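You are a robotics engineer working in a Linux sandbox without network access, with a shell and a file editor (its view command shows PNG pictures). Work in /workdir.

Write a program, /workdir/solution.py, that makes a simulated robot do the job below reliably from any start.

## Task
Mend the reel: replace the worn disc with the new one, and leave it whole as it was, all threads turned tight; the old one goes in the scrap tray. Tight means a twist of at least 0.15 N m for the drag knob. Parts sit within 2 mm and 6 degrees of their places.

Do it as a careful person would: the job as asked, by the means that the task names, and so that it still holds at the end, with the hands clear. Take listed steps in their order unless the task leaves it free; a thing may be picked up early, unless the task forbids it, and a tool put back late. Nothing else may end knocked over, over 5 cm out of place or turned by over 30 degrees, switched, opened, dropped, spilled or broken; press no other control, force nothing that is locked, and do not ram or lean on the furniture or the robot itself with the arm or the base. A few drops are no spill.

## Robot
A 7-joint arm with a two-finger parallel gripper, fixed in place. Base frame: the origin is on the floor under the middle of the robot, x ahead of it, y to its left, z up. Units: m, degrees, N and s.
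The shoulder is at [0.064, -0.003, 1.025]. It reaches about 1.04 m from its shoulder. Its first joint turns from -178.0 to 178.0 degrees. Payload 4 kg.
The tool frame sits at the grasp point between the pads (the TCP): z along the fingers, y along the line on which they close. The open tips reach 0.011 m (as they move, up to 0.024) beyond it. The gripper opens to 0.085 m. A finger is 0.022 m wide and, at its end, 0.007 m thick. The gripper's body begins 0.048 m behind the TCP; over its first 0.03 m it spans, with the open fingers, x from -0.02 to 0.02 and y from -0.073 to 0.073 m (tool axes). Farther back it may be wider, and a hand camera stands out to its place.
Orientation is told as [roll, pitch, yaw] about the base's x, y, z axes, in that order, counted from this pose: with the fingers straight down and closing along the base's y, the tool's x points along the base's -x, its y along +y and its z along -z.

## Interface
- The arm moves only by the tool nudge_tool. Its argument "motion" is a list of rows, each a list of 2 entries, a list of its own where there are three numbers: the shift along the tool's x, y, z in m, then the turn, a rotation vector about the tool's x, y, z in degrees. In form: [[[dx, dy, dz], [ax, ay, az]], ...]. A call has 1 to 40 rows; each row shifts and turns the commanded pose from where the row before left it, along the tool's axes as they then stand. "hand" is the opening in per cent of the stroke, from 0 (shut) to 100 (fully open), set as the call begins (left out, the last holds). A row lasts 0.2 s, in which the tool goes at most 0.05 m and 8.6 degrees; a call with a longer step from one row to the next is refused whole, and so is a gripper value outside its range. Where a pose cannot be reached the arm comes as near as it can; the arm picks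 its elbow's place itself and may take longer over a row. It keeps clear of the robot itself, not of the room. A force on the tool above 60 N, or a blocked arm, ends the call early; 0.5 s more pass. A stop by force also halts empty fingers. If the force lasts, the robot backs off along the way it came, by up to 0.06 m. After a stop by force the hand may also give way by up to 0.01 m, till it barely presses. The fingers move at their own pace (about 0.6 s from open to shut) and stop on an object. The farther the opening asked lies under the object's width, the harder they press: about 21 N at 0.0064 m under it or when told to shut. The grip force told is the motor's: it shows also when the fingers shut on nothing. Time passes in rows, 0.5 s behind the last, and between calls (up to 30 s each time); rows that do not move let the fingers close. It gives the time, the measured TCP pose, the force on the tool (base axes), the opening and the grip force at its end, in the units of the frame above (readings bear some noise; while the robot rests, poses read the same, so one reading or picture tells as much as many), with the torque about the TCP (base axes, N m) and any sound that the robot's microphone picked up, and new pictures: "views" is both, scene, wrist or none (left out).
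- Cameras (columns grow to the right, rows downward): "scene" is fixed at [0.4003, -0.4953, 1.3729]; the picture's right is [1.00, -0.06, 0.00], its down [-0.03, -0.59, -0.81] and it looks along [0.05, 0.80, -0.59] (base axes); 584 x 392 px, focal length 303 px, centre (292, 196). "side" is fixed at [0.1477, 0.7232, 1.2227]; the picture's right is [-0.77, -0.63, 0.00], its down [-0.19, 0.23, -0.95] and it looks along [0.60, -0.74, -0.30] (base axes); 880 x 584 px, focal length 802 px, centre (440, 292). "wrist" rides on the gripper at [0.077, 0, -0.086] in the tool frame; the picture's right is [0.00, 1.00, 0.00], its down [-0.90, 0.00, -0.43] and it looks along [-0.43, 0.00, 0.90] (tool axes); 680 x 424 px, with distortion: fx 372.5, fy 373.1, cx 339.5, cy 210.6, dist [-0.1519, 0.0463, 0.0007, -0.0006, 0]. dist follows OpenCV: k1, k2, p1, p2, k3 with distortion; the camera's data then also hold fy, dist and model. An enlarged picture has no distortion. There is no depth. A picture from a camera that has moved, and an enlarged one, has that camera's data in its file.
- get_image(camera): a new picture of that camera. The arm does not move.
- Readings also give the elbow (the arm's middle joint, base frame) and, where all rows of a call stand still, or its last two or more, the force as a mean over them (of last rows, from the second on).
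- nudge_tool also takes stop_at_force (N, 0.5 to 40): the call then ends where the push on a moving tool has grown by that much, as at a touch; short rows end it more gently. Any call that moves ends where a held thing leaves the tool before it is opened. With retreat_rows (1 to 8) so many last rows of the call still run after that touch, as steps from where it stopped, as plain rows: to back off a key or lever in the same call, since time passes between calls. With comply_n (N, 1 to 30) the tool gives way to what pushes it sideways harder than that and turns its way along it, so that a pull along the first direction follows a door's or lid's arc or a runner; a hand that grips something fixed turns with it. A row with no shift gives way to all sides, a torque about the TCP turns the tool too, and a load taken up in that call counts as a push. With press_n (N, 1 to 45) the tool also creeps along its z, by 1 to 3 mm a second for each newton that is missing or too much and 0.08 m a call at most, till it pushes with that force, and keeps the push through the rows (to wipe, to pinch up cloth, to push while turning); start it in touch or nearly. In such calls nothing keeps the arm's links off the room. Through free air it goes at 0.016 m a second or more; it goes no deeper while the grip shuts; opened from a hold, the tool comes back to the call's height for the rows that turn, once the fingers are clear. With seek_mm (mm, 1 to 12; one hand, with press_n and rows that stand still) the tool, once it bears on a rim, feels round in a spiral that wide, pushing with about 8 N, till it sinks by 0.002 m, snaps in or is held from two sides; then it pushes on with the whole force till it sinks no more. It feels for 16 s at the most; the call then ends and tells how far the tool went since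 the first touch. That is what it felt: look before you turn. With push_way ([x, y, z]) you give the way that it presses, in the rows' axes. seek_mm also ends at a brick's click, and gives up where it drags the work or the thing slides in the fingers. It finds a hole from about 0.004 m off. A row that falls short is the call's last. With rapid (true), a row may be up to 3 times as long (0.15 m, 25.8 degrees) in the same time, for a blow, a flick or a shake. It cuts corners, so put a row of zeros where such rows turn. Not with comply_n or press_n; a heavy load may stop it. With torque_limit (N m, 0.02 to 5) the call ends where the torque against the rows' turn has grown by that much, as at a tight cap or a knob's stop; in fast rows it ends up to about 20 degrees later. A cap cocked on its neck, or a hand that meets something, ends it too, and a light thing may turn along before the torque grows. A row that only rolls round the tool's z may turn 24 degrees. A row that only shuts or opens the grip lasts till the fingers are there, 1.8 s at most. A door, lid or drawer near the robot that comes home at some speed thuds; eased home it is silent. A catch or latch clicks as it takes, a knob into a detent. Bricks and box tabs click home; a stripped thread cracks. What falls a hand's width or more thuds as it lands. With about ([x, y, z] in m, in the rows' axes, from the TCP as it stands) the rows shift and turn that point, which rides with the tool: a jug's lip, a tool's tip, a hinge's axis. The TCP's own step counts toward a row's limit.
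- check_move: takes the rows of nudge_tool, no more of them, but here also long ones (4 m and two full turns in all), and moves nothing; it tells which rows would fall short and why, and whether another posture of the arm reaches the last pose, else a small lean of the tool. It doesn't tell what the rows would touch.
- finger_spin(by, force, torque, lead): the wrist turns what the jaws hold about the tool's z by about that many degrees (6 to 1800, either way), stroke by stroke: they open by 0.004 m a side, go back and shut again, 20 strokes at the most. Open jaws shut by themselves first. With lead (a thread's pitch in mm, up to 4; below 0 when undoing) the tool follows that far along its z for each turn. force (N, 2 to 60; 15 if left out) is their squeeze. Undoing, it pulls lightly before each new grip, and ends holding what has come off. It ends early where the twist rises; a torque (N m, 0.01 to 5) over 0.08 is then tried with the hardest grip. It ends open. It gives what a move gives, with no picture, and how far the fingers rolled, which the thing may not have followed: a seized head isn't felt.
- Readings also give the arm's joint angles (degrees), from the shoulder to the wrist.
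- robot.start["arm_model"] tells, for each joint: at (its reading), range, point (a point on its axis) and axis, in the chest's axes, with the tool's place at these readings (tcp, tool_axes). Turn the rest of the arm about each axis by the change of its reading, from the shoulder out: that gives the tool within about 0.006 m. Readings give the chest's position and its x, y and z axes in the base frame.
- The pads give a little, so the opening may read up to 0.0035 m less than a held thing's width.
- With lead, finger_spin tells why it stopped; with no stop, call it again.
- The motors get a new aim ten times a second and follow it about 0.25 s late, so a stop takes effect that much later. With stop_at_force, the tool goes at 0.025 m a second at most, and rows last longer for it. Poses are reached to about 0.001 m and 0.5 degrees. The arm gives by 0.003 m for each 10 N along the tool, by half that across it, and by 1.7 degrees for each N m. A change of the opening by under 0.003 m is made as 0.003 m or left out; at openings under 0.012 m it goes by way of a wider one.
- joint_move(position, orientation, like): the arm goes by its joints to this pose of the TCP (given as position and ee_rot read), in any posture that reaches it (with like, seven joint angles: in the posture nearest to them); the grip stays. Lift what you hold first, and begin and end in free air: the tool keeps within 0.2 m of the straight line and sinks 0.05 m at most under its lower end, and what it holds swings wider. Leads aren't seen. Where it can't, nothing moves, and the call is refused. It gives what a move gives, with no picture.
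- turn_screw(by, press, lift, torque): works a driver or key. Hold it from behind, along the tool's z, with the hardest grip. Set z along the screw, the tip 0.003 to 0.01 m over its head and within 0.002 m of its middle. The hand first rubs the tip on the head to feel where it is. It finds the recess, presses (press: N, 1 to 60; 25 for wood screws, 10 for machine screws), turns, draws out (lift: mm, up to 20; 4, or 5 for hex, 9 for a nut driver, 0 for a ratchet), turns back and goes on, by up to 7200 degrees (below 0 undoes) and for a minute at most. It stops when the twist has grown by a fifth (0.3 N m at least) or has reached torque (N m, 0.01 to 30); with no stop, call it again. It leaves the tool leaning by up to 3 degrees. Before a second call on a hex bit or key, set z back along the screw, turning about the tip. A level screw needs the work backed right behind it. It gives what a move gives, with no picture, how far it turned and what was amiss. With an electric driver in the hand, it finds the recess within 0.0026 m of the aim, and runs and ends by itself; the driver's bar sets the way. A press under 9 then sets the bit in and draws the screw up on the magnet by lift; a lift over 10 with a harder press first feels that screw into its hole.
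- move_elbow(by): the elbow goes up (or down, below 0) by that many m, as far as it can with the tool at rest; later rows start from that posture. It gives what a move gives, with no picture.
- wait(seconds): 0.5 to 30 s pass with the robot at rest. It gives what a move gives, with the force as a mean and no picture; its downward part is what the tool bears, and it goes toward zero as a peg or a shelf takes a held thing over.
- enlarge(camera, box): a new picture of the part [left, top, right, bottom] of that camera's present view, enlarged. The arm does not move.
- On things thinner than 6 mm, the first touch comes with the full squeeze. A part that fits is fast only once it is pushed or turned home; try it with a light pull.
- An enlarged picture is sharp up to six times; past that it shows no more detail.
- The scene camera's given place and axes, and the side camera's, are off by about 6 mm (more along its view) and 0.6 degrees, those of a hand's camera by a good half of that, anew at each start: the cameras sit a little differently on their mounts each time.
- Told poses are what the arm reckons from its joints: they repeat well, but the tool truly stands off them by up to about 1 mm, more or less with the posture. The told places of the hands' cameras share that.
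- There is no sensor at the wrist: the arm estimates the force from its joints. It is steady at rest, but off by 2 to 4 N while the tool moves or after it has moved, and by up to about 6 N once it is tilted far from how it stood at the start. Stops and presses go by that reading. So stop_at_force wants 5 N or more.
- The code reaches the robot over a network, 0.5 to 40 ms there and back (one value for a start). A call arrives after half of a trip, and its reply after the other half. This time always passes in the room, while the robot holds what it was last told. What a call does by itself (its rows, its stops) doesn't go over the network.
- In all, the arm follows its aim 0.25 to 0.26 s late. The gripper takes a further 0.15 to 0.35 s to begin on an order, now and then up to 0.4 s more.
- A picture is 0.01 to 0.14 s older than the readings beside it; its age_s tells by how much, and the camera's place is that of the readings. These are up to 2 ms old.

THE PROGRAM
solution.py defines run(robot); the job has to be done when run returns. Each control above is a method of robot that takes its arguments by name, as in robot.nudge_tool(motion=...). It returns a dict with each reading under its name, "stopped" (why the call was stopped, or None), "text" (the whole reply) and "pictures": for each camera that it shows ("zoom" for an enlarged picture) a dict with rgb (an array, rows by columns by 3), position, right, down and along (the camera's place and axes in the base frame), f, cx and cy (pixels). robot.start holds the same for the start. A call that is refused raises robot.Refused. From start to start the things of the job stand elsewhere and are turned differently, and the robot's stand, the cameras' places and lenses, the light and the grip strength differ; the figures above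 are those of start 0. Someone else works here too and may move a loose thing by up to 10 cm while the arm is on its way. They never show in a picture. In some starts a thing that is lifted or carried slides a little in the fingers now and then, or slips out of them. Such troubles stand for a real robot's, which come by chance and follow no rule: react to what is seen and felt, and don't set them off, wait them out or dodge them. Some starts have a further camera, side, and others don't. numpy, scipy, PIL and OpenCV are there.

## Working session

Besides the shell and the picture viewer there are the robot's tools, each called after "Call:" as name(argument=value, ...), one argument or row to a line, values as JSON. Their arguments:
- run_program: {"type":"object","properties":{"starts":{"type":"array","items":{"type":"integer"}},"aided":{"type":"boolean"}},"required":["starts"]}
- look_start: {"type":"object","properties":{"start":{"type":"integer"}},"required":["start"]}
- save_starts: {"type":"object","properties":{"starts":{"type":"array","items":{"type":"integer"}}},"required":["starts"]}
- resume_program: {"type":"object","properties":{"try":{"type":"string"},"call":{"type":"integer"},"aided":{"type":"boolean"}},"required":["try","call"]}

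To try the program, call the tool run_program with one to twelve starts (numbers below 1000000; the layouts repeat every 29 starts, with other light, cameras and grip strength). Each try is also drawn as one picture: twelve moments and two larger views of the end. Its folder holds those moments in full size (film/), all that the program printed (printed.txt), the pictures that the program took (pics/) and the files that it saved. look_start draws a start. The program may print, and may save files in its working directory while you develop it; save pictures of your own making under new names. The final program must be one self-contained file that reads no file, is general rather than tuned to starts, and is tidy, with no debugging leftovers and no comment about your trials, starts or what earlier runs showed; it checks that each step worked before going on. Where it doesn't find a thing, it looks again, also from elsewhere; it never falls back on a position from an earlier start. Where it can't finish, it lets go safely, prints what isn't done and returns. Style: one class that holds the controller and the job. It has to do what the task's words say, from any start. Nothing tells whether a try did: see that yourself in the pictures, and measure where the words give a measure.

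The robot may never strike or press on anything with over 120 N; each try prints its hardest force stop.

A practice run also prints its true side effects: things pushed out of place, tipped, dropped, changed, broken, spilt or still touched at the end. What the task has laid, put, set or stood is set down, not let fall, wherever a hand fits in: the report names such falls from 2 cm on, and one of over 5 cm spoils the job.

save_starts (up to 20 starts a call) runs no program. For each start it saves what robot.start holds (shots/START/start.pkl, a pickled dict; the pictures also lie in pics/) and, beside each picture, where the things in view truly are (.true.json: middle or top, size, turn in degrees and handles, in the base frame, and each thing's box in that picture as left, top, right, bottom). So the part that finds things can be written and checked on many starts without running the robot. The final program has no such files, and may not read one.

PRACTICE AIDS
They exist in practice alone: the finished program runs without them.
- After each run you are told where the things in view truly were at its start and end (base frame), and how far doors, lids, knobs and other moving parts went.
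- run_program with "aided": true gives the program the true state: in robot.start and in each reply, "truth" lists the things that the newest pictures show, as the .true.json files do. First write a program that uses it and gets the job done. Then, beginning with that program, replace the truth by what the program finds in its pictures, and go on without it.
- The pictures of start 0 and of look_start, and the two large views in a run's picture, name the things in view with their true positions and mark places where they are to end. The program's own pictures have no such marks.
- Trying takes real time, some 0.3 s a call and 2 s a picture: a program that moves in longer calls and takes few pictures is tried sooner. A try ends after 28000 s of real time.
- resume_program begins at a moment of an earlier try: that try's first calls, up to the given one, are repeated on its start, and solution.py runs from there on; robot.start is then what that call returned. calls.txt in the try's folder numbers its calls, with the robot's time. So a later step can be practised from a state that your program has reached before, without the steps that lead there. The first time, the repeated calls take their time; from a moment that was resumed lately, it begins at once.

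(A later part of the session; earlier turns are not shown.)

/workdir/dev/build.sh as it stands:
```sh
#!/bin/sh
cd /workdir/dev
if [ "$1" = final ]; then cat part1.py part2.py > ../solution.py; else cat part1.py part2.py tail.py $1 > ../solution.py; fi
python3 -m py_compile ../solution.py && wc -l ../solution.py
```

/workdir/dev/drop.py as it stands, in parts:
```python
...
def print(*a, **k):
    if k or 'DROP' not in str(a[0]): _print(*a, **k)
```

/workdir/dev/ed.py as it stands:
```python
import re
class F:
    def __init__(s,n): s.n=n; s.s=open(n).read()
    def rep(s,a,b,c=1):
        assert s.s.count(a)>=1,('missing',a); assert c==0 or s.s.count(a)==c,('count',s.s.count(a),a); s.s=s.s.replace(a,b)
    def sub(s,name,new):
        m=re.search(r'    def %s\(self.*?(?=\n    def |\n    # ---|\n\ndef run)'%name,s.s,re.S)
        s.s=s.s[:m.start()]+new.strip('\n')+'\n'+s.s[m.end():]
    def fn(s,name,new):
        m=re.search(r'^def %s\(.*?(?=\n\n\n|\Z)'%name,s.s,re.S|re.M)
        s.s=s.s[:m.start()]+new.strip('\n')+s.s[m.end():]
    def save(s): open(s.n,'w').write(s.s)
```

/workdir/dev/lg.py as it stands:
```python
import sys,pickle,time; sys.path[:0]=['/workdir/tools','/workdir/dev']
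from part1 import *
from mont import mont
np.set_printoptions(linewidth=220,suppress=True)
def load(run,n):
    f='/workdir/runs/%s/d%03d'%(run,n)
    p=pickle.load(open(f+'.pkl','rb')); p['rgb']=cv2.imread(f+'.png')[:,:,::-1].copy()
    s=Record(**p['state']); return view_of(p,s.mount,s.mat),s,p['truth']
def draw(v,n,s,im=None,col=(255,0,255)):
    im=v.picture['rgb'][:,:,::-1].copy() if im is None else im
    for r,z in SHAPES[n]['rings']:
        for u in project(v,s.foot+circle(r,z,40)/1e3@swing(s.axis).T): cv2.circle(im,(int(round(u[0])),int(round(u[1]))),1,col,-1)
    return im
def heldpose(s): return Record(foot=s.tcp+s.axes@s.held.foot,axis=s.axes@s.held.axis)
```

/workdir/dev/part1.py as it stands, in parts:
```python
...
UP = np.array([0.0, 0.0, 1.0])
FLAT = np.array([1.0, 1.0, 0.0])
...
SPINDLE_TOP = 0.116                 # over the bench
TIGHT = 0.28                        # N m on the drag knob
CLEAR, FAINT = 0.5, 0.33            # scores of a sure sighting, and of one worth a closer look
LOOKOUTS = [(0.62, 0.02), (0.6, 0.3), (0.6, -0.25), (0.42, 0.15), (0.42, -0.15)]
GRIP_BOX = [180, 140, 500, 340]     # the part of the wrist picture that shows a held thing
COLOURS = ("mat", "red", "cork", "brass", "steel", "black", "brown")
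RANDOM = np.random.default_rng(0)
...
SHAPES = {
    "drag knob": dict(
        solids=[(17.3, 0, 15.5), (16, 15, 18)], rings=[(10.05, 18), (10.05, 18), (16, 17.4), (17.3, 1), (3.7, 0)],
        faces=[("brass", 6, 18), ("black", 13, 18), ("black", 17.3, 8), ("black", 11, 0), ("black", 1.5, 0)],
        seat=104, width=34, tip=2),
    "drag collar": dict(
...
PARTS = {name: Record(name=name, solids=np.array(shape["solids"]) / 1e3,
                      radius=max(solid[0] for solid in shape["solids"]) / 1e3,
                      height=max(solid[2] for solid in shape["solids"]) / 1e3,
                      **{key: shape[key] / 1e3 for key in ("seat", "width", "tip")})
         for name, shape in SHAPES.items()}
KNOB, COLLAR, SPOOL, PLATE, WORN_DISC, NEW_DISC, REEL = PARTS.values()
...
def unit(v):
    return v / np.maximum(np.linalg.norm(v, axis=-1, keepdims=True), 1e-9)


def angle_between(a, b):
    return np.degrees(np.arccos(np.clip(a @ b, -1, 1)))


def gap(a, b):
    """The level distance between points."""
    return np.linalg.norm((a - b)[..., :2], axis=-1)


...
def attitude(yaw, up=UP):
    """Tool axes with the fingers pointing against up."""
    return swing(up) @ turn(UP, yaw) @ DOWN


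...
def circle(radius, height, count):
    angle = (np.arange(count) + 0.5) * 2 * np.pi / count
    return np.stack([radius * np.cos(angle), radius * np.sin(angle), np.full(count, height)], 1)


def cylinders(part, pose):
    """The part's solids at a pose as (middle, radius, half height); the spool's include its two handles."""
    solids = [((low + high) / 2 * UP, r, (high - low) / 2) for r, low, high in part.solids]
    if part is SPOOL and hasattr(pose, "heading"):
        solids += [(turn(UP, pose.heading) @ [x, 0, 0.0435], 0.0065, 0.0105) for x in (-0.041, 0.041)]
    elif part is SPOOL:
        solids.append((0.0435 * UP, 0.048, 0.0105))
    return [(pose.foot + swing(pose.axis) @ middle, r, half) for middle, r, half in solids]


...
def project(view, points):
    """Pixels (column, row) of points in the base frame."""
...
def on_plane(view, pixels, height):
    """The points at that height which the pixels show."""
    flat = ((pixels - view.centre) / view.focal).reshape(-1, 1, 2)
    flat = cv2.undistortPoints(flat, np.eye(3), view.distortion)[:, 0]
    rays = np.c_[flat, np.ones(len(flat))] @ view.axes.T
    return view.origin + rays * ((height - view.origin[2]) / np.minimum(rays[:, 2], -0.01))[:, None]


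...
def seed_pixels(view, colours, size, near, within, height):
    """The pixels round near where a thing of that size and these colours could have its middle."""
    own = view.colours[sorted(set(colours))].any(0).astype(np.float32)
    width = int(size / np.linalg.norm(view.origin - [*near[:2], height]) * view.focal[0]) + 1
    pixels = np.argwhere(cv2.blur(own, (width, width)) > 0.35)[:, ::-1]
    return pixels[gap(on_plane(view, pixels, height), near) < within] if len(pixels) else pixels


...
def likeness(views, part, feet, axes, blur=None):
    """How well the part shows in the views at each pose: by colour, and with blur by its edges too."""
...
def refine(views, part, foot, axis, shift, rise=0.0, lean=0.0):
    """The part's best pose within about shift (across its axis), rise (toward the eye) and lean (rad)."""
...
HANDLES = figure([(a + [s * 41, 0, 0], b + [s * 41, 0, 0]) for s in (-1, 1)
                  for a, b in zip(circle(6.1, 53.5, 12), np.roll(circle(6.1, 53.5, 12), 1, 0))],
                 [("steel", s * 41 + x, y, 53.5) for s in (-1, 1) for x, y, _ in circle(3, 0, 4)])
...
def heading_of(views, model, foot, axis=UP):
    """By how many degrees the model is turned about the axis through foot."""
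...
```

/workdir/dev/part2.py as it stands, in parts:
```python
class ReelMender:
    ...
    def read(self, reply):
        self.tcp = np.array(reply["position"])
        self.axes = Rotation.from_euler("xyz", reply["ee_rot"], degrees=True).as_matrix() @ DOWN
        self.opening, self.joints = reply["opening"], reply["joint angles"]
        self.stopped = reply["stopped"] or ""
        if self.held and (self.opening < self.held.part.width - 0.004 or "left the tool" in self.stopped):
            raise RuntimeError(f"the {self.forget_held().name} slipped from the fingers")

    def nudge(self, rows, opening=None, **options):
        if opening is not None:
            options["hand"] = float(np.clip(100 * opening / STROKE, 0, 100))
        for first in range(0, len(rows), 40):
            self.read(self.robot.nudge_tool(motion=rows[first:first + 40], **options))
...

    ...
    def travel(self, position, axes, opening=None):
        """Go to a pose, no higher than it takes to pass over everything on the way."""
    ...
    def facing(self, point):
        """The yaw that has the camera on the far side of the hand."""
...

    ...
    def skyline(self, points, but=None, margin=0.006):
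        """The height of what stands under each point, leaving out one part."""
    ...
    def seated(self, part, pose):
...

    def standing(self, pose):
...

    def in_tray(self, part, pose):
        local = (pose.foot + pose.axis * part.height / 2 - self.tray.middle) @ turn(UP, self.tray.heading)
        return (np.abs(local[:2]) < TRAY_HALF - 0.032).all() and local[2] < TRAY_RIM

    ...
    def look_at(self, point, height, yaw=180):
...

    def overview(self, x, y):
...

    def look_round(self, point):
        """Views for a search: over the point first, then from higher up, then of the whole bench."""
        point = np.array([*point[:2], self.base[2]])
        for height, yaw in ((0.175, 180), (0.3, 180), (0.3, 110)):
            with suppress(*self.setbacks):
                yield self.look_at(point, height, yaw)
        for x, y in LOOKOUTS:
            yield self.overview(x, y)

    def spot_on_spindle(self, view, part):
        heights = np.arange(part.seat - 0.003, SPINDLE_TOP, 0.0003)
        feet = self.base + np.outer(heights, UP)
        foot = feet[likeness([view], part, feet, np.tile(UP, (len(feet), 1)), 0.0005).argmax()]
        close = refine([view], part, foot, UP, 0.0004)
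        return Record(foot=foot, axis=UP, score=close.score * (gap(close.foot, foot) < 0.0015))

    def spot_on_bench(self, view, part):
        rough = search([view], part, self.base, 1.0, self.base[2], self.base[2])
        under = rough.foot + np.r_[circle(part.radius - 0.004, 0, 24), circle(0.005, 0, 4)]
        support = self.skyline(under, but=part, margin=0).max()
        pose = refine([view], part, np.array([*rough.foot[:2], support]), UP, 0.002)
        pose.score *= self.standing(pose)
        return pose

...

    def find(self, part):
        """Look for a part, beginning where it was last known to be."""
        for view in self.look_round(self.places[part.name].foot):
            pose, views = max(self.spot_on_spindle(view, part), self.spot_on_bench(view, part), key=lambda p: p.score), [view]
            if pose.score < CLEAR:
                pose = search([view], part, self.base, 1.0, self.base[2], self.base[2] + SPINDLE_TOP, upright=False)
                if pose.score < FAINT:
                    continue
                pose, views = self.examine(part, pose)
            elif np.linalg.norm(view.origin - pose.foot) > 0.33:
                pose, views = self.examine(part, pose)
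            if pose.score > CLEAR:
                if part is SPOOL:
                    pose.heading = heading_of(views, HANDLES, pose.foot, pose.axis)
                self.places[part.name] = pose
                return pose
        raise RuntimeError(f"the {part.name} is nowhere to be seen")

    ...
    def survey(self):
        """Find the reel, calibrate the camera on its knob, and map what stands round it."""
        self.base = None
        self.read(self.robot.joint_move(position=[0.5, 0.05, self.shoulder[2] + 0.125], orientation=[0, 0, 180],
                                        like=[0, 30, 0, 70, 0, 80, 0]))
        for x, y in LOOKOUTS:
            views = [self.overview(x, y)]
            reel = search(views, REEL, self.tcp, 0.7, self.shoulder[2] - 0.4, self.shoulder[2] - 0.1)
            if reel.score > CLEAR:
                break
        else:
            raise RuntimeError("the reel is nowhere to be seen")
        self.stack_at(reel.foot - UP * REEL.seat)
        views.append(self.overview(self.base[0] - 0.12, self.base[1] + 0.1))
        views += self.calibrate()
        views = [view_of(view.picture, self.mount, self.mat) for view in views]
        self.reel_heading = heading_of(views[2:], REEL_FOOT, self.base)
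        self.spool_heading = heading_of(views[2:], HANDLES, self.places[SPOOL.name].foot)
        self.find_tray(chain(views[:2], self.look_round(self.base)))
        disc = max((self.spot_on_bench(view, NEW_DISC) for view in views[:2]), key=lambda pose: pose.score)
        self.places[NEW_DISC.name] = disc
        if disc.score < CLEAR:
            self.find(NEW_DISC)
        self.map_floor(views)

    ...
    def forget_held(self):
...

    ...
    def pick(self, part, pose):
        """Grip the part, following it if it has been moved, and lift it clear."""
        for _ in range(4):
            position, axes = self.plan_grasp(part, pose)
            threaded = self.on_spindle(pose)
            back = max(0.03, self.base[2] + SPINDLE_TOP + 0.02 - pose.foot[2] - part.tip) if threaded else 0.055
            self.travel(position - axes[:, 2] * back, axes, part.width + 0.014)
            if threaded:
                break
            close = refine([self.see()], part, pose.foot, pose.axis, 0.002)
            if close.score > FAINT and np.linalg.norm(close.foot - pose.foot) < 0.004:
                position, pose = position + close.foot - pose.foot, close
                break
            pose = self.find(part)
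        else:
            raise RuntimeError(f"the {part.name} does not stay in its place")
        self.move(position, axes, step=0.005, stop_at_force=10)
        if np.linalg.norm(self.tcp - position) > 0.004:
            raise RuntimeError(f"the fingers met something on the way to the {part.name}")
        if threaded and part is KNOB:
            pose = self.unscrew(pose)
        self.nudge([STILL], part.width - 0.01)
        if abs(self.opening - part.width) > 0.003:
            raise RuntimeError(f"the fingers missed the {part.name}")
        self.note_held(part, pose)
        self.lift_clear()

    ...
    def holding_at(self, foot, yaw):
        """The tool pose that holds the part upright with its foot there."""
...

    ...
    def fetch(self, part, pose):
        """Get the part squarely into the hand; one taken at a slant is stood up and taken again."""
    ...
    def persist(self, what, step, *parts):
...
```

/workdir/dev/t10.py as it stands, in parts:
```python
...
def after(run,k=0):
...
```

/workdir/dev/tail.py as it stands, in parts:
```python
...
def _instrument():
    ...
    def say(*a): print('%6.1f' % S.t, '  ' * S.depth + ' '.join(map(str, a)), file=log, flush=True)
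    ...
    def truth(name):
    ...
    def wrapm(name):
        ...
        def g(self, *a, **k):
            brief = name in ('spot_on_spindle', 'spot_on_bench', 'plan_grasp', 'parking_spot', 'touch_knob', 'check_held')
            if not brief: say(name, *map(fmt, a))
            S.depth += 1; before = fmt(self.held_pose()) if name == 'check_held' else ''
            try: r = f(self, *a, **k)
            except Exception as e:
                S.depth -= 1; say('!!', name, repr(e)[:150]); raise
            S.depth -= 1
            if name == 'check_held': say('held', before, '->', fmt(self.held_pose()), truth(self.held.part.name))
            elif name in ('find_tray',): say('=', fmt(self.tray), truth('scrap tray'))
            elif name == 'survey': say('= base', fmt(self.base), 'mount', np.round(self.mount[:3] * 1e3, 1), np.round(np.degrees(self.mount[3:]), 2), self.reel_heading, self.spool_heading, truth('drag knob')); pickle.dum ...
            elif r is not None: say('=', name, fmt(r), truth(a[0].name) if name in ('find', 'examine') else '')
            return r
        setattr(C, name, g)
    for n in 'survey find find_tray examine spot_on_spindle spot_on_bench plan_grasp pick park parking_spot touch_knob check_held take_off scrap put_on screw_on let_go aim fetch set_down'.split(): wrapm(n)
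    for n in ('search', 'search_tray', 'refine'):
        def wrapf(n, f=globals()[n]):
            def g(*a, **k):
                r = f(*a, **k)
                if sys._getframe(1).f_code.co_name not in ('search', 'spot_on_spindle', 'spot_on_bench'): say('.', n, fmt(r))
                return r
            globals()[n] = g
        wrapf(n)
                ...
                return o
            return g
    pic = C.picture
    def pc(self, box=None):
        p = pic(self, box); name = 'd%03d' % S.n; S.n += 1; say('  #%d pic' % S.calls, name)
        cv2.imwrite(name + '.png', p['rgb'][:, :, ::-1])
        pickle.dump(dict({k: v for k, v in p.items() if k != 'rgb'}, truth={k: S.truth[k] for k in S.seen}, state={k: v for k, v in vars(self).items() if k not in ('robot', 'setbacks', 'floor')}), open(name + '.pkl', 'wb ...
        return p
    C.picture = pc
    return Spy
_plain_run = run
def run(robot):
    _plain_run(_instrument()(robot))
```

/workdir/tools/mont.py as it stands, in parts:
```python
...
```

```bash
cd /workdir/dev; cp part1.py part1_v11.py; cp part2.py part2_v11.py; python3 - <<'E'
from ed import F
f=F('part1.py')
f.rep('''CLEAR, FAINT = 0.5, 0.33            # scores of a sure sighting, and of one worth a closer look
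LOOKOUTS = [(0.62, 0.02), (0.6, 0.3), (0.6, -0.25), (0.42, 0.15), (0.42, -0.15)]''',
'''CLEAR, FAIR, FAINT = 0.5, 0.4, 0.3  # scores of a sure sighting, a likely one and one worth a closer look
LOOKOUTS = [(0.62, 0.02), (0.6, 0.3), (0.6, -0.25), (0.42, 0.15), (0.42, -0.15), (0.5, 0.5), (0.5, -0.5)]''')
f.rep('''def cylinders(part, pose):''','''def middle_of(part, pose):
    return pose.foot + pose.axis * part.height / 2


def overhang(part, axes):
    """How far the part reaches under its middle, for each direction of its axis."""
    return np.max([r * gap(axes, 0) - (z - part.height / 2) * axes[..., 2] for r, *ends in part.solids for z in ends], 0)


def cylinders(part, pose):''')
f.fn('search','''
def search(views, part, near, within, low, high, lying=None):
    """The part's likeliest pose round near, its lowest point between the heights low and high.

    It stands upright, unless lying(middles, lowest heights) tells where it might lie in any attitude."""
    view, half = views[0], part.height / 2
    colours = [COLOURS.index(face[0]) for face in SHAPES[part.name]["faces"]]
    pixels = seed_pixels(view, colours, 1.3 * part.radius, near, within + (high - low) / 2, (low + high) / 2 + half)
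    nothing = Record(foot=np.array([*near[:2], low]), axis=UP, score=0.0)
    if not len(pixels):
        return nothing
    rising, leaning = float(high > low or bool(lying)), float(bool(lying))
    count = int(8000 + 12000 * rising + 130000 * leaning)
    pixels = pixels[RANDOM.integers(len(pixels), size=count)] + RANDOM.uniform(-0.5, 0.5, (count, 2))
    axes = unit(UP * RANDOM.choice([1e-3, 1e-3, 1.5, 20], (count, 1)) + RANDOM.normal(size=(count, 3)) * leaning)
    middles = on_plane(view, pixels, RANDOM.uniform(low, high, count) + overhang(part, axes))

    def allowed():
        lowest = middles[:, 2] - overhang(part, axes)
        inside = (gap(middles, near) < within) & (lowest > low - 0.004) & (lowest < high + 0.004)
        return inside & lying(middles, lowest) if lying else inside

    def scores(blur):
        return np.concatenate([likeness(views, part, middles[i:i + 4000] - axes[i:i + 4000] * half,
                                        axes[i:i + 4000], blur) for i in range(0, len(axes), 4000)])

    keep = np.flatnonzero(allowed())[:60000]
    if not len(keep):
        return nothing
    middles, axes = middles[keep], axes[keep]
    keep = np.argsort(-scores(None) - RANDOM.uniform(0, 0.2, len(keep)))[:count // (8 if lying else 3)]
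    middles, axes, step = middles[keep], axes[keep], part.radius / 10 + 0.001
    for survivors in (400, 150, 60, 24):
        order = np.argsort(-scores(step) * allowed())
        cells = np.floor(np.c_[middles / (2 * step), axes / 0.3][order])
        keep = order[np.sort(np.unique(cells, axis=0, return_index=True)[1])[:survivors]]
        best = middles[keep[0]] - axes[keep[0]] * half, axes[keep[0]]
        step *= 0.7
        middles, axes = np.repeat(middles[keep], 16, 0), np.repeat(axes[keep], 16, 0)
        noise = RANDOM.normal(size=(3, len(axes), 3)) * step * (np.arange(len(axes)) % 16 > 0)[:, None]
        middles = middles + noise[0] * FLAT + unit(view.origin - middles) * noise[1, :, :1] * 2 * rising
        axes = unit(axes + noise[2] / part.radius * leaning)
    return refine(views, part, *best, min(2 * step, within / 2), 0.003 * rising, 0.08 * leaning)
''')
f.rep('''def middle_of(''','''def best_of(*sightings):
    return max(sightings, key=lambda sighting: sighting.score)


def middle_of(''')
f.save()
f=F('part2.py')
f.sub('look_round','''
    def look_round(self, point):
        """Views for a search: over the point first, then from higher up, then of the whole bench."""
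        point = np.array([*point[:2], self.base[2]])
        for height, yaw in ((0.175, 180), (0.3, 180), (0.3, 110), (0.25, 250)):
            with suppress(*self.setbacks):
                yield self.look_at(point, height, yaw)
        for x, y in LOOKOUTS:
            with suppress(*self.setbacks):
                yield self.overview(x, y)
''')
f.sub('spot_on_spindle','''
    def spot_on_spindle(self, views, part):
        heights = np.arange(part.seat - 0.004, SPINDLE_TOP, 0.0003)
        feet = self.base + np.outer(heights, UP)
        foot = feet[likeness(views, part, feet, np.tile(UP, (len(feet), 1)), 0.0005).argmax()]
        close = refine(views, part, foot, UP, 0.0004)
        return Record(foot=foot, axis=UP, score=close.score * (gap(close.foot, foot) < 0.0015))
''')
f.sub('spot_on_bench','''
    def spot_on_bench(self, views, part):
        rough = search(views, part, self.base, 1.0, self.base[2], self.base[2])
        under = rough.foot + np.r_[circle(part.radius - 0.004, 0, 24), circle(0.005, 0, 4)]
        support = self.skyline(under, but=part, margin=0).max()
        pose = refine(views, part, np.array([*rough.foot[:2], support]), UP, 0.002)
        pose.score *= self.standing(pose)
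        return pose

    def spot_upright(self, views, part):
        return best_of(self.spot_on_spindle(views, part), self.spot_on_bench(views, part))

    def spot_lying(self, views, part, near, within, high, but_not=()):
        """The part in any attitude, borne by the bench or by what stands on it, and away from some spots."""
        def lying(middles, lowest):
            under, beside = (self.skyline(middles, but=part, margin=margin) for margin in (-0.002, 0.7 * part.radius))
            fresh = np.all([gap(middles, spot) > 0.02 for spot in but_not], 0)
            return fresh & (middles[:, 2] > under) & (lowest < beside + 0.008) & (gap(middles, self.shoulder) > 0.3)

        return search(views, part, near, within, self.base[2], high, lying)
''')
f.sub('examine','''
    def examine(self, part, middle):
        """The pose of a part that may lie anyhow near a point, from close views all round."""
        views = []
        for yaw in (180, 120, 240):
            with suppress(*self.setbacks):
                views.append(self.look_at(middle, 0.1 + part.radius / 2, yaw))
        if not views:
            return Record(score=0.0)
        lying = best_of(*(self.spot_lying(views[i:] + views[:i], part, middle, 0.04, middle[2] + 0.03)
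                          for i in range(len(views))))
        upright = self.spot_upright(views, part)
        return self.with_heading(part, upright if upright.score > 0.9 * lying.score else lying, views)

    def with_heading(self, part, pose, views):
        if part is SPOOL:
            pose.heading = heading_of(views, HANDLES, pose.foot, pose.axis)
        return pose

    def sightings(self, part):
        """Close sightings of whatever might be the part, beginning where it was last known to be."""
        examined = []
        for view in self.look_round(self.places[part.name].foot):
            upright = self.spot_upright([view], part)
            if upright.score > CLEAR and np.linalg.norm(view.origin - upright.foot) < 0.33:
                yield self.with_heading(part, upright, [view])
            rough = best_of(self.spot_lying([view], part, self.base, 1.0, self.base[2], examined),
                            self.spot_lying([view], part, self.base, 0.13, self.base[2] + SPINDLE_TOP, examined))
            rough = upright if upright.score > CLEAR else rough
            if rough.score > FAINT:
                examined.append(middle_of(part, rough))
                yield self.examine(part, examined[-1])
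''')
f.sub('find','''
    def find(self, part):
        """The first clear sighting of a part, or else the best of all."""
        pose = Record(score=0.0)
        for sighting in self.sightings(part):
            pose = best_of(pose, sighting)
            if pose.score > CLEAR:
                break
        if pose.score < FAIR:
            raise RuntimeError(f"the {part.name} is nowhere to be seen")
        if self.seated(part, pose):
            pose.foot, pose.axis = self.base + UP * part.seat, UP
        self.places[part.name] = pose
        return pose
''')
f.rep('''disc = max((self.spot_on_bench(view, NEW_DISC) for view in views[:2]), key=lambda pose: pose.score)''','''disc = best_of(*(self.spot_on_bench([view], NEW_DISC) for view in views[:2]))''')
f.rep('''            if close.score > FAINT and np''','''            if close.score > 0.5 * pose.score and np''')
f.rep('''local = (pose.foot + pose.axis * part.height / 2 - self.tray.middle)''','''local = (middle_of(part, pose) - self.tray.middle)''')
f.save()
E
grep -n "FAINT" part2.py; sed -i "s/'spot_on_spindle', 'spot_on_bench', 'plan_grasp'/'spot_on_spindle', 'spot_on_bench', 'spot_lying', 'plan_grasp'/; s/examine spot_on_spindle spot_on_bench/examine spot_on_spindle spot_on_bench spot_lying/; s/not in ('search', 'spot_on_spindle', 'spot_on_bench')/not in ('search', 'spot_on_spindle', 'spot_on_bench', 'spot_lying')/" tail.py; ./build.sh
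```

```text
266:            if rough.score > FAINT:
386:        if pose.score < FAINT:
545:            if self.tray.score < FAINT:
1183 ../solution.py
```

```bash
cd /workdir/dev; python3 - <<'E'
from ed import F
f=F('part2.py')
f.rep("        if self.seated(part, pose):\n            pose.foot, pose.axis","        if part is not KNOB and self.seated(part, pose):\n            pose.foot, pose.axis")
f.save()
E
cat > me.py <<'E'
from lg import *
import lg,part1
_g=dict(vars(part1)); exec(open('/workdir/dev/part2.py').read(),vars(part1))
ReelMender=part1.ReelMender
def mender(run,s):
    m=ReelMender.__new__(ReelMender); m.__dict__.update(vars(s)); m.setbacks=(RuntimeError,); m.floor=pickle.load(open('/workdir/runs/%s/floor.pkl'%run,'rb'))
    if m.held: m.held.part=PARTS[m.held.part.name]
    return m
E
cat > t13.py <<'E'
from me import *
from t10 import after
CASES=(('28','drag knob',None,90),('29','drag collar',None,90),('30','drag collar',None,90),('31','drag knob',None,180),('33','drag knob',None,87),('32','drag knob',None,0),('27','drag knob',None,0),('36','line spool',None,90),('34','line spool',[.658,-.052,.762],157),('35','worn disc',[.741,-.061,.745],177))
for run,name,c,tilt in CASES:
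    if len(sys.argv)>1 and run not in sys.argv[1:]: continue
    run='012_start'+run; part=PARTS[name]; ns=after(run,-1)[:10]; out=[]; t0=time.time()
    for n in ns:
        v,s,t=load(run,n); m=mender(run,s)
        C=np.array(c or (t[name]['centre'] if name in t else [0,0,0])); u=project(v,C); d=np.linalg.norm(v.origin-C)
        vis=(c or name in t) and 30<u[0]<650 and 30<u[1]<390 and v.shown[int(u[1]),int(u[0])] and C[2]>.7
        p=best_of(m.spot_lying([v],part,s.base,1.0,s.base[2]),m.spot_lying([v],part,s.base,0.13,s.base[2]+SPINDLE_TOP))
        mid=p.foot+p.axis*part.height/2
        ok=vis and np.linalg.norm(project(v,mid)-u)*d/372<0.012
        out.append(('OK%.2f/%.0f'%(p.score,angle_between(p.axis,UP)) if ok else ('MISS' if vis else 'no')+'%.2f%s'%(p.score,np.round(mid[:2]*100).astype(int).tolist() if p.score>.3 else '')))
    print(run[-2:],name,tilt,*out,'%.0fs'%(time.time()-t0),flush=True)
E
export OMP_NUM_THREADS=1; python3 t13.py 28 29 30 31 33 & python3 t13.py 32 27 36 34 35; wait
```

```text
32 drag knob 0 no0.38[56, 22] no0.00 no0.00 no0.44[-38, 12] no0.58[56, 8] no0.32[67, -13] no0.28 no0.36[58, -23] no0.25 no0.33[54, -38] 15s
28 drag knob 90 MISS0.55[61, 27] OK0.50/90 MISS0.51[61, 27] MISS0.63[61, 27] no0.00 no0.27 no0.35[24, 32] OK0.56/76 no0.34[75, 20] no0.42[71, -17] 18s
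27 drag knob 0 OK0.84/176 OK0.85/176 OK0.85/175 OK0.86/175 OK0.85/176 11s
29 drag collar 90 OK0.51/89 OK0.49/94 OK0.61/91 OK0.64/92 OK0.51/90 OK0.60/91 OK0.66/93 OK0.48/33 OK0.62/91 OK0.64/93 12s
30 drag collar 90 OK0.75/91 OK0.55/101 OK0.57/98 OK0.57/171 OK0.62/93 OK0.56/97 OK0.46/91 OK0.55/96 OK0.46/170 MISS0.43[94, 33] 12s
36 line spool 90 no0.24 MISS0.31[70, 10] OK0.40/57 no0.32[70, 11] OK0.45/35 OK0.40/65 OK0.29/118 OK0.49/27 no0.37[106, 38] no0.32[90, 11] 30s
31 drag knob 180 OK0.81/175 OK0.85/175 no0.21 OK0.92/177 OK0.76/172 OK0.81/176 OK0.94/175 OK0.81/176 no0.00 no0.00 16s
33 drag knob 87 no0.57[71, 17] no0.45[61, 8] no0.55[62, 3] no0.61[71, 17] no0.34[36, 6] no0.30[36, 12] no0.47[37, -1] no0.33[36, -7] no0.34[36, 1] no0.54[71, 3] 20s
34 line spool 157 OK0.59/156 OK0.71/153 OK0.66/154 OK0.70/153 MISS0.72[67, -4] OK0.70/154 OK0.70/154 MISS0.74[67, -4] OK0.70/153 OK0.69/153 29s
35 worn disc 177 OK0.88/177 OK0.89/177 OK0.85/177 OK0.91/177 OK0.90/177 OK0.85/179 OK0.91/177 OK0.87/177 OK0.84/179 OK0.90/178 27s
```

```bash
cd /workdir/dev; cat > toss.py <<'E'

# ======================= development only: deliberate drops, then recovery =======================
import os
_rng = np.random.default_rng(int.from_bytes(os.urandom(4), 'little'))
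TOSS = {'drag knob': 2, 'drag collar': 2}
def _toss(self, part):
    self.fetch(part, self.find(part))
    spot = self.places[part.name].foot; d = unit((spot - self.base) * FLAT)
    goal = self.base + d * _rng.uniform(0.035, 0.085) + UP * (SPINDLE_TOP + 0.008)
    self.travel(*self.holding_at(goal, self.facing(self.base)))
    w = self.forget_held().width
    self.nudge([[((d * 0.02) @ self.axes).tolist(), [0, 0, 0]]] * 4, w + 0.006)
def _mend(self):
    self.persist('survey', self.survey)
    for part in (KNOB, COLLAR, SPOOL, PLATE):
        if not self.persist('off', self.take_off, part): print('FAILED plain', part.name); return
        for k in range(TOSS.get(part.name, 0)):
            if not self.persist('toss', lambda p: _toss(self, p), part): print('FAILED toss'); return
            self.log('TOSSED', part.name); self.first = True
            ok = self.persist('again', self.take_off, part)
            print('ok' if ok else 'FAILED', part.name, self.report(part.name))
            if not ok: return
        if not any(TOSS.get(p.name) for p in (KNOB, COLLAR, SPOOL, PLATE)[(KNOB, COLLAR, SPOOL, PLATE).index(part) + 1:]): return
ReelMender.mend = _mend
E
python3 - <<'E'
from ed import F
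f=F('tail.py')
f.rep("    C.picture = pc\n","""    C.picture = pc
    S.tilts = []
    C.log = lambda self, *a: (say(*a), S.tilts.clear())
    C.report = lambda self, n: 't%.0f tilts %s' % (S.t, S.tilts)
""")
f.rep("            elif r is not None: say(","""            if name == 'find': S.tilts.append((round(angle_between(r.axis, UP)), S.truth.get(a[0].name, {}).get('tilt') if a[0].name in S.seen else None))
            if name in ('check_held', 'find_tray', 'survey'): pass
            elif r is not None: say(""")
f.save()
E
./build.sh toss.py
```

```text
1212 ../solution.py
```

Call:
run_program(
  starts=[0,1,2,3,4,5,6,7],
  aided=true,
)

```text
start 0: the program ran to its end; ended at 551 s after 170 calls; force stops 0; side effects: none; picture: runs/013_start0/film.png
truly, at the start (base frame, m): new disc middle [0.646, 0.012, 0.739], turned -160.0 degrees; line spool middle [0.71, 0.15, 0.804], turned -90.0 degrees; drag collar middle [0.71, 0.15, 0.828], turned -90.0 degrees; drag knob middle [0.71, 0.15, 0.843], turned -90.0 degrees; scrap tray top [0.687, -0.12, 0.734], turned 177.0 degrees
truly, at the end (base frame, m): new disc middle [0.646, 0.012, 0.739], turned -160.0 degrees; line spool middle [0.71, 0.15, 0.804], turned -90.0 degrees; drag collar middle [0.668, 0.339, 0.736], turned -95.0 degrees; drag knob middle [0.581, 0.177, 0.739], turned -93.0 degrees; scrap tray top [0.687, -0.12, 0.734], turned 177.0 degrees; leaflet middle [1.003, 0.191, 0.863], turned -79.0 degrees; scrap tray middle [0.687, -0.12, 0.741], turned 177.0 degrees
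ok drag knob t334 tilts [(85, 87), (0, 0)]
Setback in the step 'again': the drag knob slipped from the fingers.
ok drag knob t501 tilts [(177, 180), (177, 180), (176, 180), (87, 87), (0, 0)]
ok drag collar t535 tilts [(0, 0)]
ok drag collar t551 tilts [(0, 180)]

start 1: the program ran to its end; ended at 582 s after 195 calls; force stops 0; side effects: none; picture: runs/013_start1/film.png
truly, at the start (base frame, m): new disc middle [0.678, 0.027, 0.739], turned -80.0 degrees; ratchet plate middle [0.61, 0.2, 0.778], turned -90.0 degrees; line spool middle [0.61, 0.2, 0.804], turned -90.0 degrees; drag collar middle [0.61, 0.2, 0.828], turned -90.0 degrees; drag knob middle [0.61, 0.2, 0.843], turned -90.0 degrees; scrap tray top [0.68, -0.13, 0.734], turned -90.0 degrees
truly, at the end (base frame, m): new disc middle [0.678, 0.027, 0.739], turned -80.0 degrees; ratchet plate middle [0.61, 0.2, 0.778], turned -90.0 degrees; line spool middle [0.61, 0.2, 0.804], turned -90.0 degrees; drag collar middle [0.504, 0.217, 0.736], turned -30.0 degrees; drag knob middle [0.581, 0.381, 0.739], turned 161.0 degrees; scrap tray top [0.68, -0.13, 0.734], turned -90.0 degrees; scrap tray middle [0.68, -0.13, 0.741], turned -90.0 degrees; leaflet middle [0.979, 0.153, 0.863], turned -89.0 degrees
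ok drag knob t352 tilts [(174, 180), (89, 90), (0, 0)]
ok drag knob t492 tilts [(87, 87), (0, 0)]
Setback in the step 'toss': the drag collar slipped from the fingers.
Setback in the step 'toss': the drag collar slipped from the fingers.
ok drag collar t560 tilts [(0, 0)]
ok drag collar t582 tilts [(0, 0)]

start 2: the program ran to its end; ended at 797 s after 261 calls; force stops 0; side effects: none; picture: runs/013_start2/film.png
truly, at the start (base frame, m): new disc middle [0.697, -0.062, 0.739], turned -86.0 degrees; line spool middle [0.66, 0.15, 0.804], turned -90.0 degrees; drag collar middle [0.66, 0.15, 0.828], turned -90.0 degrees; drag knob middle [0.66, 0.15, 0.843], turned -90.0 degrees; scrap tray top [0.73, -0.18, 0.734], turned -90.0 degrees
truly, at the end (base frame, m): new disc middle [0.697, -0.062, 0.739], turned -86.0 degrees; line spool middle [0.66, 0.15, 0.804], turned -90.0 degrees; drag collar middle [0.604, 0.311, 0.736], turned 83.0 degrees; drag knob middle [0.612, -0.004, 0.739], turned -18.0 degrees; scrap tray top [0.73, -0.18, 0.734], turned -90.0 degrees; leaflet middle [1.011, 0.22, 0.863], turned -96.0 degrees
ok drag knob t555 tilts [(85, 87), (0, 0)]
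ok drag knob t664 tilts [(175, 180), (87, 87), (0, 0)]
ok drag collar t704 tilts [(0, 0)]
ok drag collar t797 tilts [(90, 90), (90, 90), (90, 90), (0, 180)]

start 3: the program ran to its end; ended at 2193 s after 712 calls; force stops 3, the hardest at 74 N; side effects: fr knob on the floor; picture: runs/013_start3/film.png
truly, at the start (base frame, m): new disc middle [0.492, -0.04, 0.739], turned -54.0 degrees; ratchet plate middle [0.56, 0.15, 0.778], turned -90.0 degrees; line spool middle [0.56, 0.15, 0.804], turned -90.0 degrees; drag collar middle [0.56, 0.15, 0.828], turned -90.0 degrees; drag knob middle [0.56, 0.15, 0.843], turned -90.0 degrees; scrap tray top [0.63, -0.18, 0.734], turned -90.0 degrees; scrap tray middle [0.63, -0.18, 0.741], turned -90.0 degrees; fishing vest box middle [0.7, -0.445, 0.76], turned -88.0 degrees
truly, at the end (base frame, m): new disc middle [0.492, -0.04, 0.739], turned -54.0 degrees; ratchet plate middle [0.56, 0.15, 0.778], turned -90.0 degrees; line spool middle [0.56, 0.15, 0.804], turned -47.0 degrees; drag collar middle [0.56, 0.15, 0.828], turned 128.0 degrees; drag knob middle [0.178, 0.347, 0.009], turned -159.0 degrees; scrap tray top [0.63, -0.18, 0.734], turned -90.0 degrees; scrap tray middle [0.63, -0.18, 0.741], turned -90.0 degrees; leaflet middle [0.99, 0.139, 0.863], turned -86.0 degrees
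Setback in the step 'again': the fingers met something on the way to the drag knob.
Setback in the step 'again': the arm did not get where it should.
Setback in the step 'again': the arm did not get where it should.
Setback in the step 'again': the arm did not get where it should.
Setback in the step 'again': the arm did not get where it should.
Setback in the step 'again': the drag knob slipped from the fingers.
FAILED drag knob t2193 tilts [(105, 180), (87, 180), (89, 180), (85, 180), (94, 180), (77, 180), (90, 180), (85, 180), (80, 180), (101, 180)]

start 4: the program ran to its end; ended at 4187 s after 1401 calls; force stops 0; side effects: fr knob on the floor; picture: runs/013_start4/film.png
truly, at the start (base frame, m): new disc middle [0.703, -0.091, 0.739], turned 8.0 degrees; ratchet plate middle [0.71, 0.1, 0.778], turned -90.0 degrees; line spool middle [0.71, 0.1, 0.804], turned -90.0 degrees; drag collar middle [0.71, 0.1, 0.828], turned -90.0 degrees; drag knob middle [0.71, 0.1, 0.843], turned -90.0 degrees; scrap tray top [0.78, -0.23, 0.734], turned -90.0 degrees
truly, at the end (base frame, m): new disc middle [0.703, -0.091, 0.739], turned 8.0 degrees; ratchet plate middle [0.71, 0.1, 0.778], turned -90.0 degrees; line spool middle [0.71, 0.1, 0.804], turned -112.0 degrees; drag collar middle [0.71, 0.1, 0.828], turned -81.0 degrees; drag knob middle [0.259, 0.107, 0.009], turned 66.0 degrees; scrap tray top [0.78, -0.23, 0.734], turned -90.0 degrees; scrap tray middle [0.78, -0.23, 0.741], turned -90.0 degrees; leaflet middle [1.086, 0.065, 0.863], turned -96.0 degrees
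Setback in the step 'again': the drag knob does not stay in its place.
Setback in the step 'again': the arm did not get where it should.
Setback in the step 'again': the arm did not get where it should.
Setback in the step 'again': the arm did not get where it should.
Setback in the step 'again': the drag knob does not stay in its place.
Setback in the step 'again': the arm did not get where it should.
FAILED drag knob t4187 tilts [(105, 180), (111, 180), (105, 180), (94, 180), (93, 180), (84, 180), (92, 180), (87, 180), (101, 180), (90, 180), (91, 180), (98, 180), (98, 180), (90, 180), (90, 180), (89, 180), (98, 180), (89, 180)]

start 5: the program ran to its end; ended at 811 s after 244 calls; force stops 0; side effects: none; picture: runs/013_start5/film.png
truly, at the start (base frame, m): new disc middle [0.548, 0.052, 0.739], turned 128.0 degrees; line spool middle [0.66, 0.2, 0.804], turned -90.0 degrees; drag collar middle [0.66, 0.2, 0.828], turned -90.0 degrees; drag knob middle [0.66, 0.2, 0.843], turned -90.0 degrees; scrap tray top [0.73, -0.13, 0.734], turned -90.0 degrees
truly, at the end (base frame, m): new disc middle [0.548, 0.052, 0.739], turned 128.0 degrees; line spool middle [0.66, 0.2, 0.804], turned -90.0 degrees; drag collar middle [0.57, 0.243, 0.743], turned 146.0 degrees; drag knob middle [0.701, 0.025, 0.739], turned -18.0 degrees; scrap tray top [0.73, -0.13, 0.734], turned -90.0 degrees; scrap tray middle [0.73, -0.13, 0.741], turned -90.0 degrees
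ok drag knob t379 tilts [(177, 180), (86, 87), (0, 0)]
ok drag knob t393 tilts [(0, 0)]
ok drag collar t426 tilts [(0, None)]
Setback in the step 'again': the fingers met something on the way to the drag collar.
Setback in the step 'again': the fingers met something on the way to the drag collar.
Setback in the step 'again': the fingers met something on the way to the drag collar.
Setback in the step 'again': the fingers met something on the way to the drag collar.
Setback in the step 'again': the fingers met something on the way to the drag collar.
Setback in the step 'again': the fingers met something on the way to the drag collar.
FAILED drag collar t811 tilts [(90, 90), (90, 90), (90, 90), (90, 90), (92, 90), (90, 90), (90, 90), (90, 90), (90, 90), (90, 90)]

start 6: the program ran to its end; ended at 555 s after 177 calls; force stops 0; side effects: none; picture: runs/013_start6/film.png
truly, at the start (base frame, m): new disc middle [0.745, -0.08, 0.739], turned -140.0 degrees; line spool middle [0.71, 0.1, 0.804], turned -90.0 degrees; drag collar middle [0.71, 0.1, 0.828], turned -90.0 degrees; drag knob middle [0.71, 0.1, 0.843], turned -90.0 degrees; scrap tray top [0.78, -0.23, 0.734], turned -90.0 degrees
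truly, at the end (base frame, m): new disc middle [0.745, -0.08, 0.739], turned -141.0 degrees; line spool middle [0.71, 0.1, 0.804], turned -90.0 degrees; drag collar middle [0.551, 0.151, 0.736], turned -77.0 degrees; drag knob middle [0.663, 0.272, 0.739], turned 78.0 degrees; scrap tray top [0.78, -0.23, 0.734], turned -90.0 degrees
ok drag knob t379 tilts [(87, 87), (0, 0)]
ok drag knob t470 tilts [(168, 170), (87, 87), (0, 0)]
ok drag collar t506 tilts [(0, 0)]
ok drag collar t555 tilts [(1, 0), (0, 0)]

start 7: the program ran to its end; ended at 435 s after 127 calls; force stops 0; side effects: none; picture: runs/013_start7/film.png
truly, at the start (base frame, m): new disc middle [0.648, -0.071, 0.739], turned -28.0 degrees; ratchet plate middle [0.71, 0.1, 0.778], turned -90.0 degrees; line spool middle [0.71, 0.1, 0.804], turned -90.0 degrees; drag collar middle [0.71, 0.1, 0.828], turned -90.0 degrees; drag knob middle [0.71, 0.1, 0.843], turned -90.0 degrees; worn disc middle [0.71, 0.1, 0.775], turned -90.0 degrees; scrap tray top [0.78, -0.23, 0.734], turned -90.0 degrees
truly, at the end (base frame, m): new disc middle [0.648, -0.071, 0.739], turned -28.0 degrees; ratchet plate middle [0.71, 0.1, 0.778], turned -90.0 degrees; line spool middle [0.71, 0.1, 0.804], turned -90.0 degrees; drag collar middle [0.621, 0.139, 0.736], turned -127.0 degrees; drag knob middle [0.667, 0.243, 0.739], turned 162.0 degrees; worn disc middle [0.71, 0.1, 0.775], turned -90.0 degrees; scrap tray top [0.78, -0.23, 0.734], turned -90.0 degrees; leaflet middle [0.978, 0.138, 0.863], turned -106.0 degrees; scrap tray middle [0.78, -0.23, 0.741], turned -90.0 degrees
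ok drag knob t369 tilts [(174, 180), (88, 87), (0, 0)]
ok drag knob t383 tilts [(0, 0)]
ok drag collar t415 tilts [(0, 0)]
ok drag collar t435 tilts [(0, 0)]
```

```bash
cd /workdir; awk '/TOSSED drag collar/{n++} n==2' runs/013_start5/log.txt | cut -c1-210 | head -90
```

```text
 445.6 TOSSED drag collar
 445.6 take_off drag collar
 445.6   find drag collar
 447.6       #126 [594.4, 221.3, 904.8] [0, 0, -180] o85.2 F [-1.4, 2.4, 0.3] j3 74 j7 -167 
 447.6       #127 pic d034
 447.6     = spot_on_spindle foot[660.1, 199.5, 820.6] tilt0.0 s0.03 
 447.6     = spot_on_bench foot[566.3, 244.7, 729.6] tilt0.0 s0.21 
 447.6     = spot_lying foot[567.6, 234.7, 748.5] tilt101.4 s0.45 
 447.6     = spot_lying foot[576.3, 246.7, 749.7] tilt90.7 s0.46 
 447.6     examine drag collar [572.9, 241.7, 749.6]
 450.7         #128 [573.0, 241.9, 856.3] [0, 0, -180] o85.2 F [-0.4, 2.3, -0.7] j3 72 j7 -166 
 450.7         #129 pic d035
 459.3         #130 [573.3, 242.1, 857.3] [0, 0, 120] o85.2 F [0.4, 1.6, -0.1] j3 28 j7 110 
 459.3         #131 pic d036
 466.5         #132 [573.1, 241.9, 856.8] [0, 0, -120] o85.2 F [-0.6, 2.2, -0.3] j3 76 j7 -105 
 466.5         #133 pic d037
 466.5       = spot_lying foot[573.4, 246.8, 743.1] tilt89.7 s0.55 
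 466.5       = spot_lying foot[573.4, 246.8, 743.0] tilt89.6 s0.55 
 466.5       = spot_lying foot[573.4, 246.9, 743.0] tilt89.7 s0.55 
 466.5       = spot_on_spindle foot[660.1, 199.5, 830.5] tilt0.0 s0.01 
 466.5       = spot_on_bench foot[569.9, 241.3, 729.6] tilt0.0 s0.16 
 466.5     = examine foot[573.4, 246.9, 743.0] tilt89.7 s0.55 TRUE [0.57, 0.243, 0.743] z[0.726, 0.761] tilt90 yaw146.0
 466.5   = find foot[573.4, 246.9, 743.0] tilt89.7 s0.55 TRUE [0.57, 0.243, 0.743] z[0.726, 0.761] tilt90 yaw146.0
 466.5   pick drag collar foot[573.4, 246.9, 743.0] tilt89.7 s0.55
 466.5     = plan_grasp ([557.5, 238.7, 757.7],yl[-116.0, 10.0, -40.0]) 
 477.1       #134 [522.6, 229.7, 798.6] [34, 25, -108] o42.0 F [0.1, -0.4, -1.4] j3 77 j7 -46 
 477.1       #135 pic d038
 477.1     . refine foot[573.9, 246.5, 741.6] tilt89.7 s0.58
 480.1       #136 [551.5, 236.5, 764.6] [34, 26, -108] o42.0 F [-1.8, 0.7, 0.8] j3 73 j7 -47 STOP
 480.1   !! pick RuntimeError('the fingers met something on the way to the drag collar')
 480.1 !! take_off RuntimeError('the fingers met something on the way to the drag collar')
 480.1 let_go
 481.2     #137 [551.7, 236.9, 764.2] [34, 26, -108] o56.4 F [1.0, 0.7, 0.6] j3 73 j7 -47 
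 482.8     #138 [518.8, 228.9, 801.1] [34, 26, -108] o55.9 F [-0.7, 1.7, -2.3] j3 77 j7 -45 
 482.8 take_off drag collar
 482.8   find drag collar
 486.5       #139 [574.3, 246.0, 904.6] [0, 0, 180] o85.2 F [0.2, 1.6, -0.6] j3 78 j7 -168 
 486.5       #140 pic d039
 486.5     = spot_on_spindle foot[660.1, 199.5, 817.6] tilt0.0 s0.00 
 486.5     = spot_on_bench foot[567.5, 243.4, 729.6] tilt0.0 s0.25 
 486.5     = spot_lying foot[574.1, 247.6, 744.9] tilt91.2 s0.52 
 486.5     = spot_lying foot[567.2, 237.5, 744.1] tilt88.9 s0.51 
 486.5     examine drag collar [570.8, 242.6, 744.8]
 489.8         #141 [570.9, 242.8, 851.4] [0, 0, -180] o85.2 F [-0.9, 1.0, 0.3] j3 77 j7 -164 
 489.8         #142 pic d040
 498.4         #143 [570.3, 243.4, 852.3] [0, 0, 120] o85.2 F [0.2, 0.6, -0.6] j3 27 j7 110 
 498.4         #144 pic d041
 505.6         #145 [570.6, 243.0, 851.2] [0, 0, -120] o85.2 F [-1.8, 2.8, 0.1] j3 75 j7 -105 
 505.6         #146 pic d042
 505.6       = spot_lying foot[572.7, 247.5, 742.0] tilt90.0 s0.56 
 505.6       = spot_lying foot[572.8, 247.5, 742.0] tilt90.1 s0.56 
 505.6       = spot_lying foot[572.7, 247.5, 742.0] tilt90.0 s0.56 
 505.6       = spot_on_spindle foot[660.1, 199.5, 828.1] tilt0.0 s0.01 
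 505.6       = spot_on_bench foot[570.1, 242.3, 729.6] tilt0.0 s0.16 
 505.6     = examine foot[572.7, 247.5, 742.0] tilt90.0 s0.56 TRUE [0.57, 0.243, 0.743] z[0.726, 0.761] tilt90 yaw146.0
 505.6   = find foot[572.7, 247.5, 742.0] tilt90.0 s0.56 TRUE [0.57, 0.243, 0.743] z[0.726, 0.761] tilt90 yaw146.0
 505.6   pick drag collar foot[572.7, 247.5, 742.0] tilt90.0 s0.56
 505.6     = plan_grasp ([556.9, 239.2, 756.6],yl[-116.0, 11.0, -40.0]) 
 515.5       #147 [521.3, 230.2, 798.3] [34, 26, -108] o41.5 F [-0.8, -0.3, -1.5] j3 76 j7 -44 
 515.5       #148 pic d043
 515.5     . refine foot[568.4, 250.5, 750.6] tilt90.0 s0.51
 515.5     find drag collar
 519.3         #149 [572.8, 247.4, 904.3] [0, 0, 180] o85.2 F [-0.7, 1.7, -0.9] j3 78 j7 -168 
 519.3         #150 pic d044
 519.3       = spot_on_spindle foot[660.1, 199.5, 817.6] tilt0.0 s0.00 
 519.3       = spot_on_bench foot[567.0, 243.5, 729.6] tilt0.0 s0.23 
 519.3       = spot_lying foot[574.5, 247.2, 747.0] tilt90.6 s0.52 
 519.3       = spot_lying foot[574.6, 247.2, 747.2] tilt90.6 s0.52 
 519.3       examine drag collar [571.3, 242.3, 747.2]
 522.8           #151 [572.1, 242.8, 853.8] [0, 0, 180] o85.2 F [-0.5, 0.1, -1.0] j3 76 j7 -165 
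 522.8           #152 pic d045
 531.0           #153 [572.8, 242.1, 854.5] [0, 0, 120] o85.2 F [1.0, -0.2, -0.6] j3 26 j7 110 
 531.0           #154 pic d046
 537.8           #155 [572.2, 242.4, 853.5] [0, 0, -120] o85.2 F [0.6, 1.7, -1.6] j3 75 j7 -106 
 537.8           #156 pic d047
 537.8         = spot_lying foot[573.2, 247.3, 742.6] tilt89.6 s0.56 
 537.8         = spot_lying foot[573.2, 247.2, 742.6] tilt89.5 s0.56 
 537.8         = spot_lying foot[573.2, 247.3, 742.6] tilt89.6 s0.56 
 537.8         = spot_on_spindle foot[660.1, 199.5, 829.0] tilt0.0 s0.01 
 537.8         = spot_on_bench foot[570.0, 241.9, 729.6] tilt0.0 s0.15 
 537.8       = examine foot[573.2, 247.3, 742.6] tilt89.6 s0.56 TRUE [0.57, 0.243, 0.743] z[0.726, 0.761] tilt90 yaw146.0
 537.8     = find foot[573.2, 247.3, 742.6] tilt89.6 s0.56 TRUE [0.57, 0.243, 0.743] z[0.726, 0.761] tilt90 yaw146.0
 537.8     = plan_grasp ([557.4, 239.1, 757.3],yl[-116.0, 10.0, -40.0]) 
 548.9       #157 [522.0, 229.0, 798.3] [34, 25, -108] o42.0 F [-1.8, -0.8, -0.4] j3 76 j7 -43 
 548.9       #158 pic d048
 548.9     . refine foot[572.6, 247.7, 745.0] tilt89.6 s0.57
 552.0       #159 [552.9, 239.4, 764.6] [34, 26, -108] o42.0 F [-2.8, 0.7, 1.8] j3 72 j7 -46 STOP
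 552.0   !! pick RuntimeError('the fingers met something on the way to the drag collar')
 552.0 !! take_off RuntimeError('the fingers met something on the way to the drag collar')
 552.0 let_go
```

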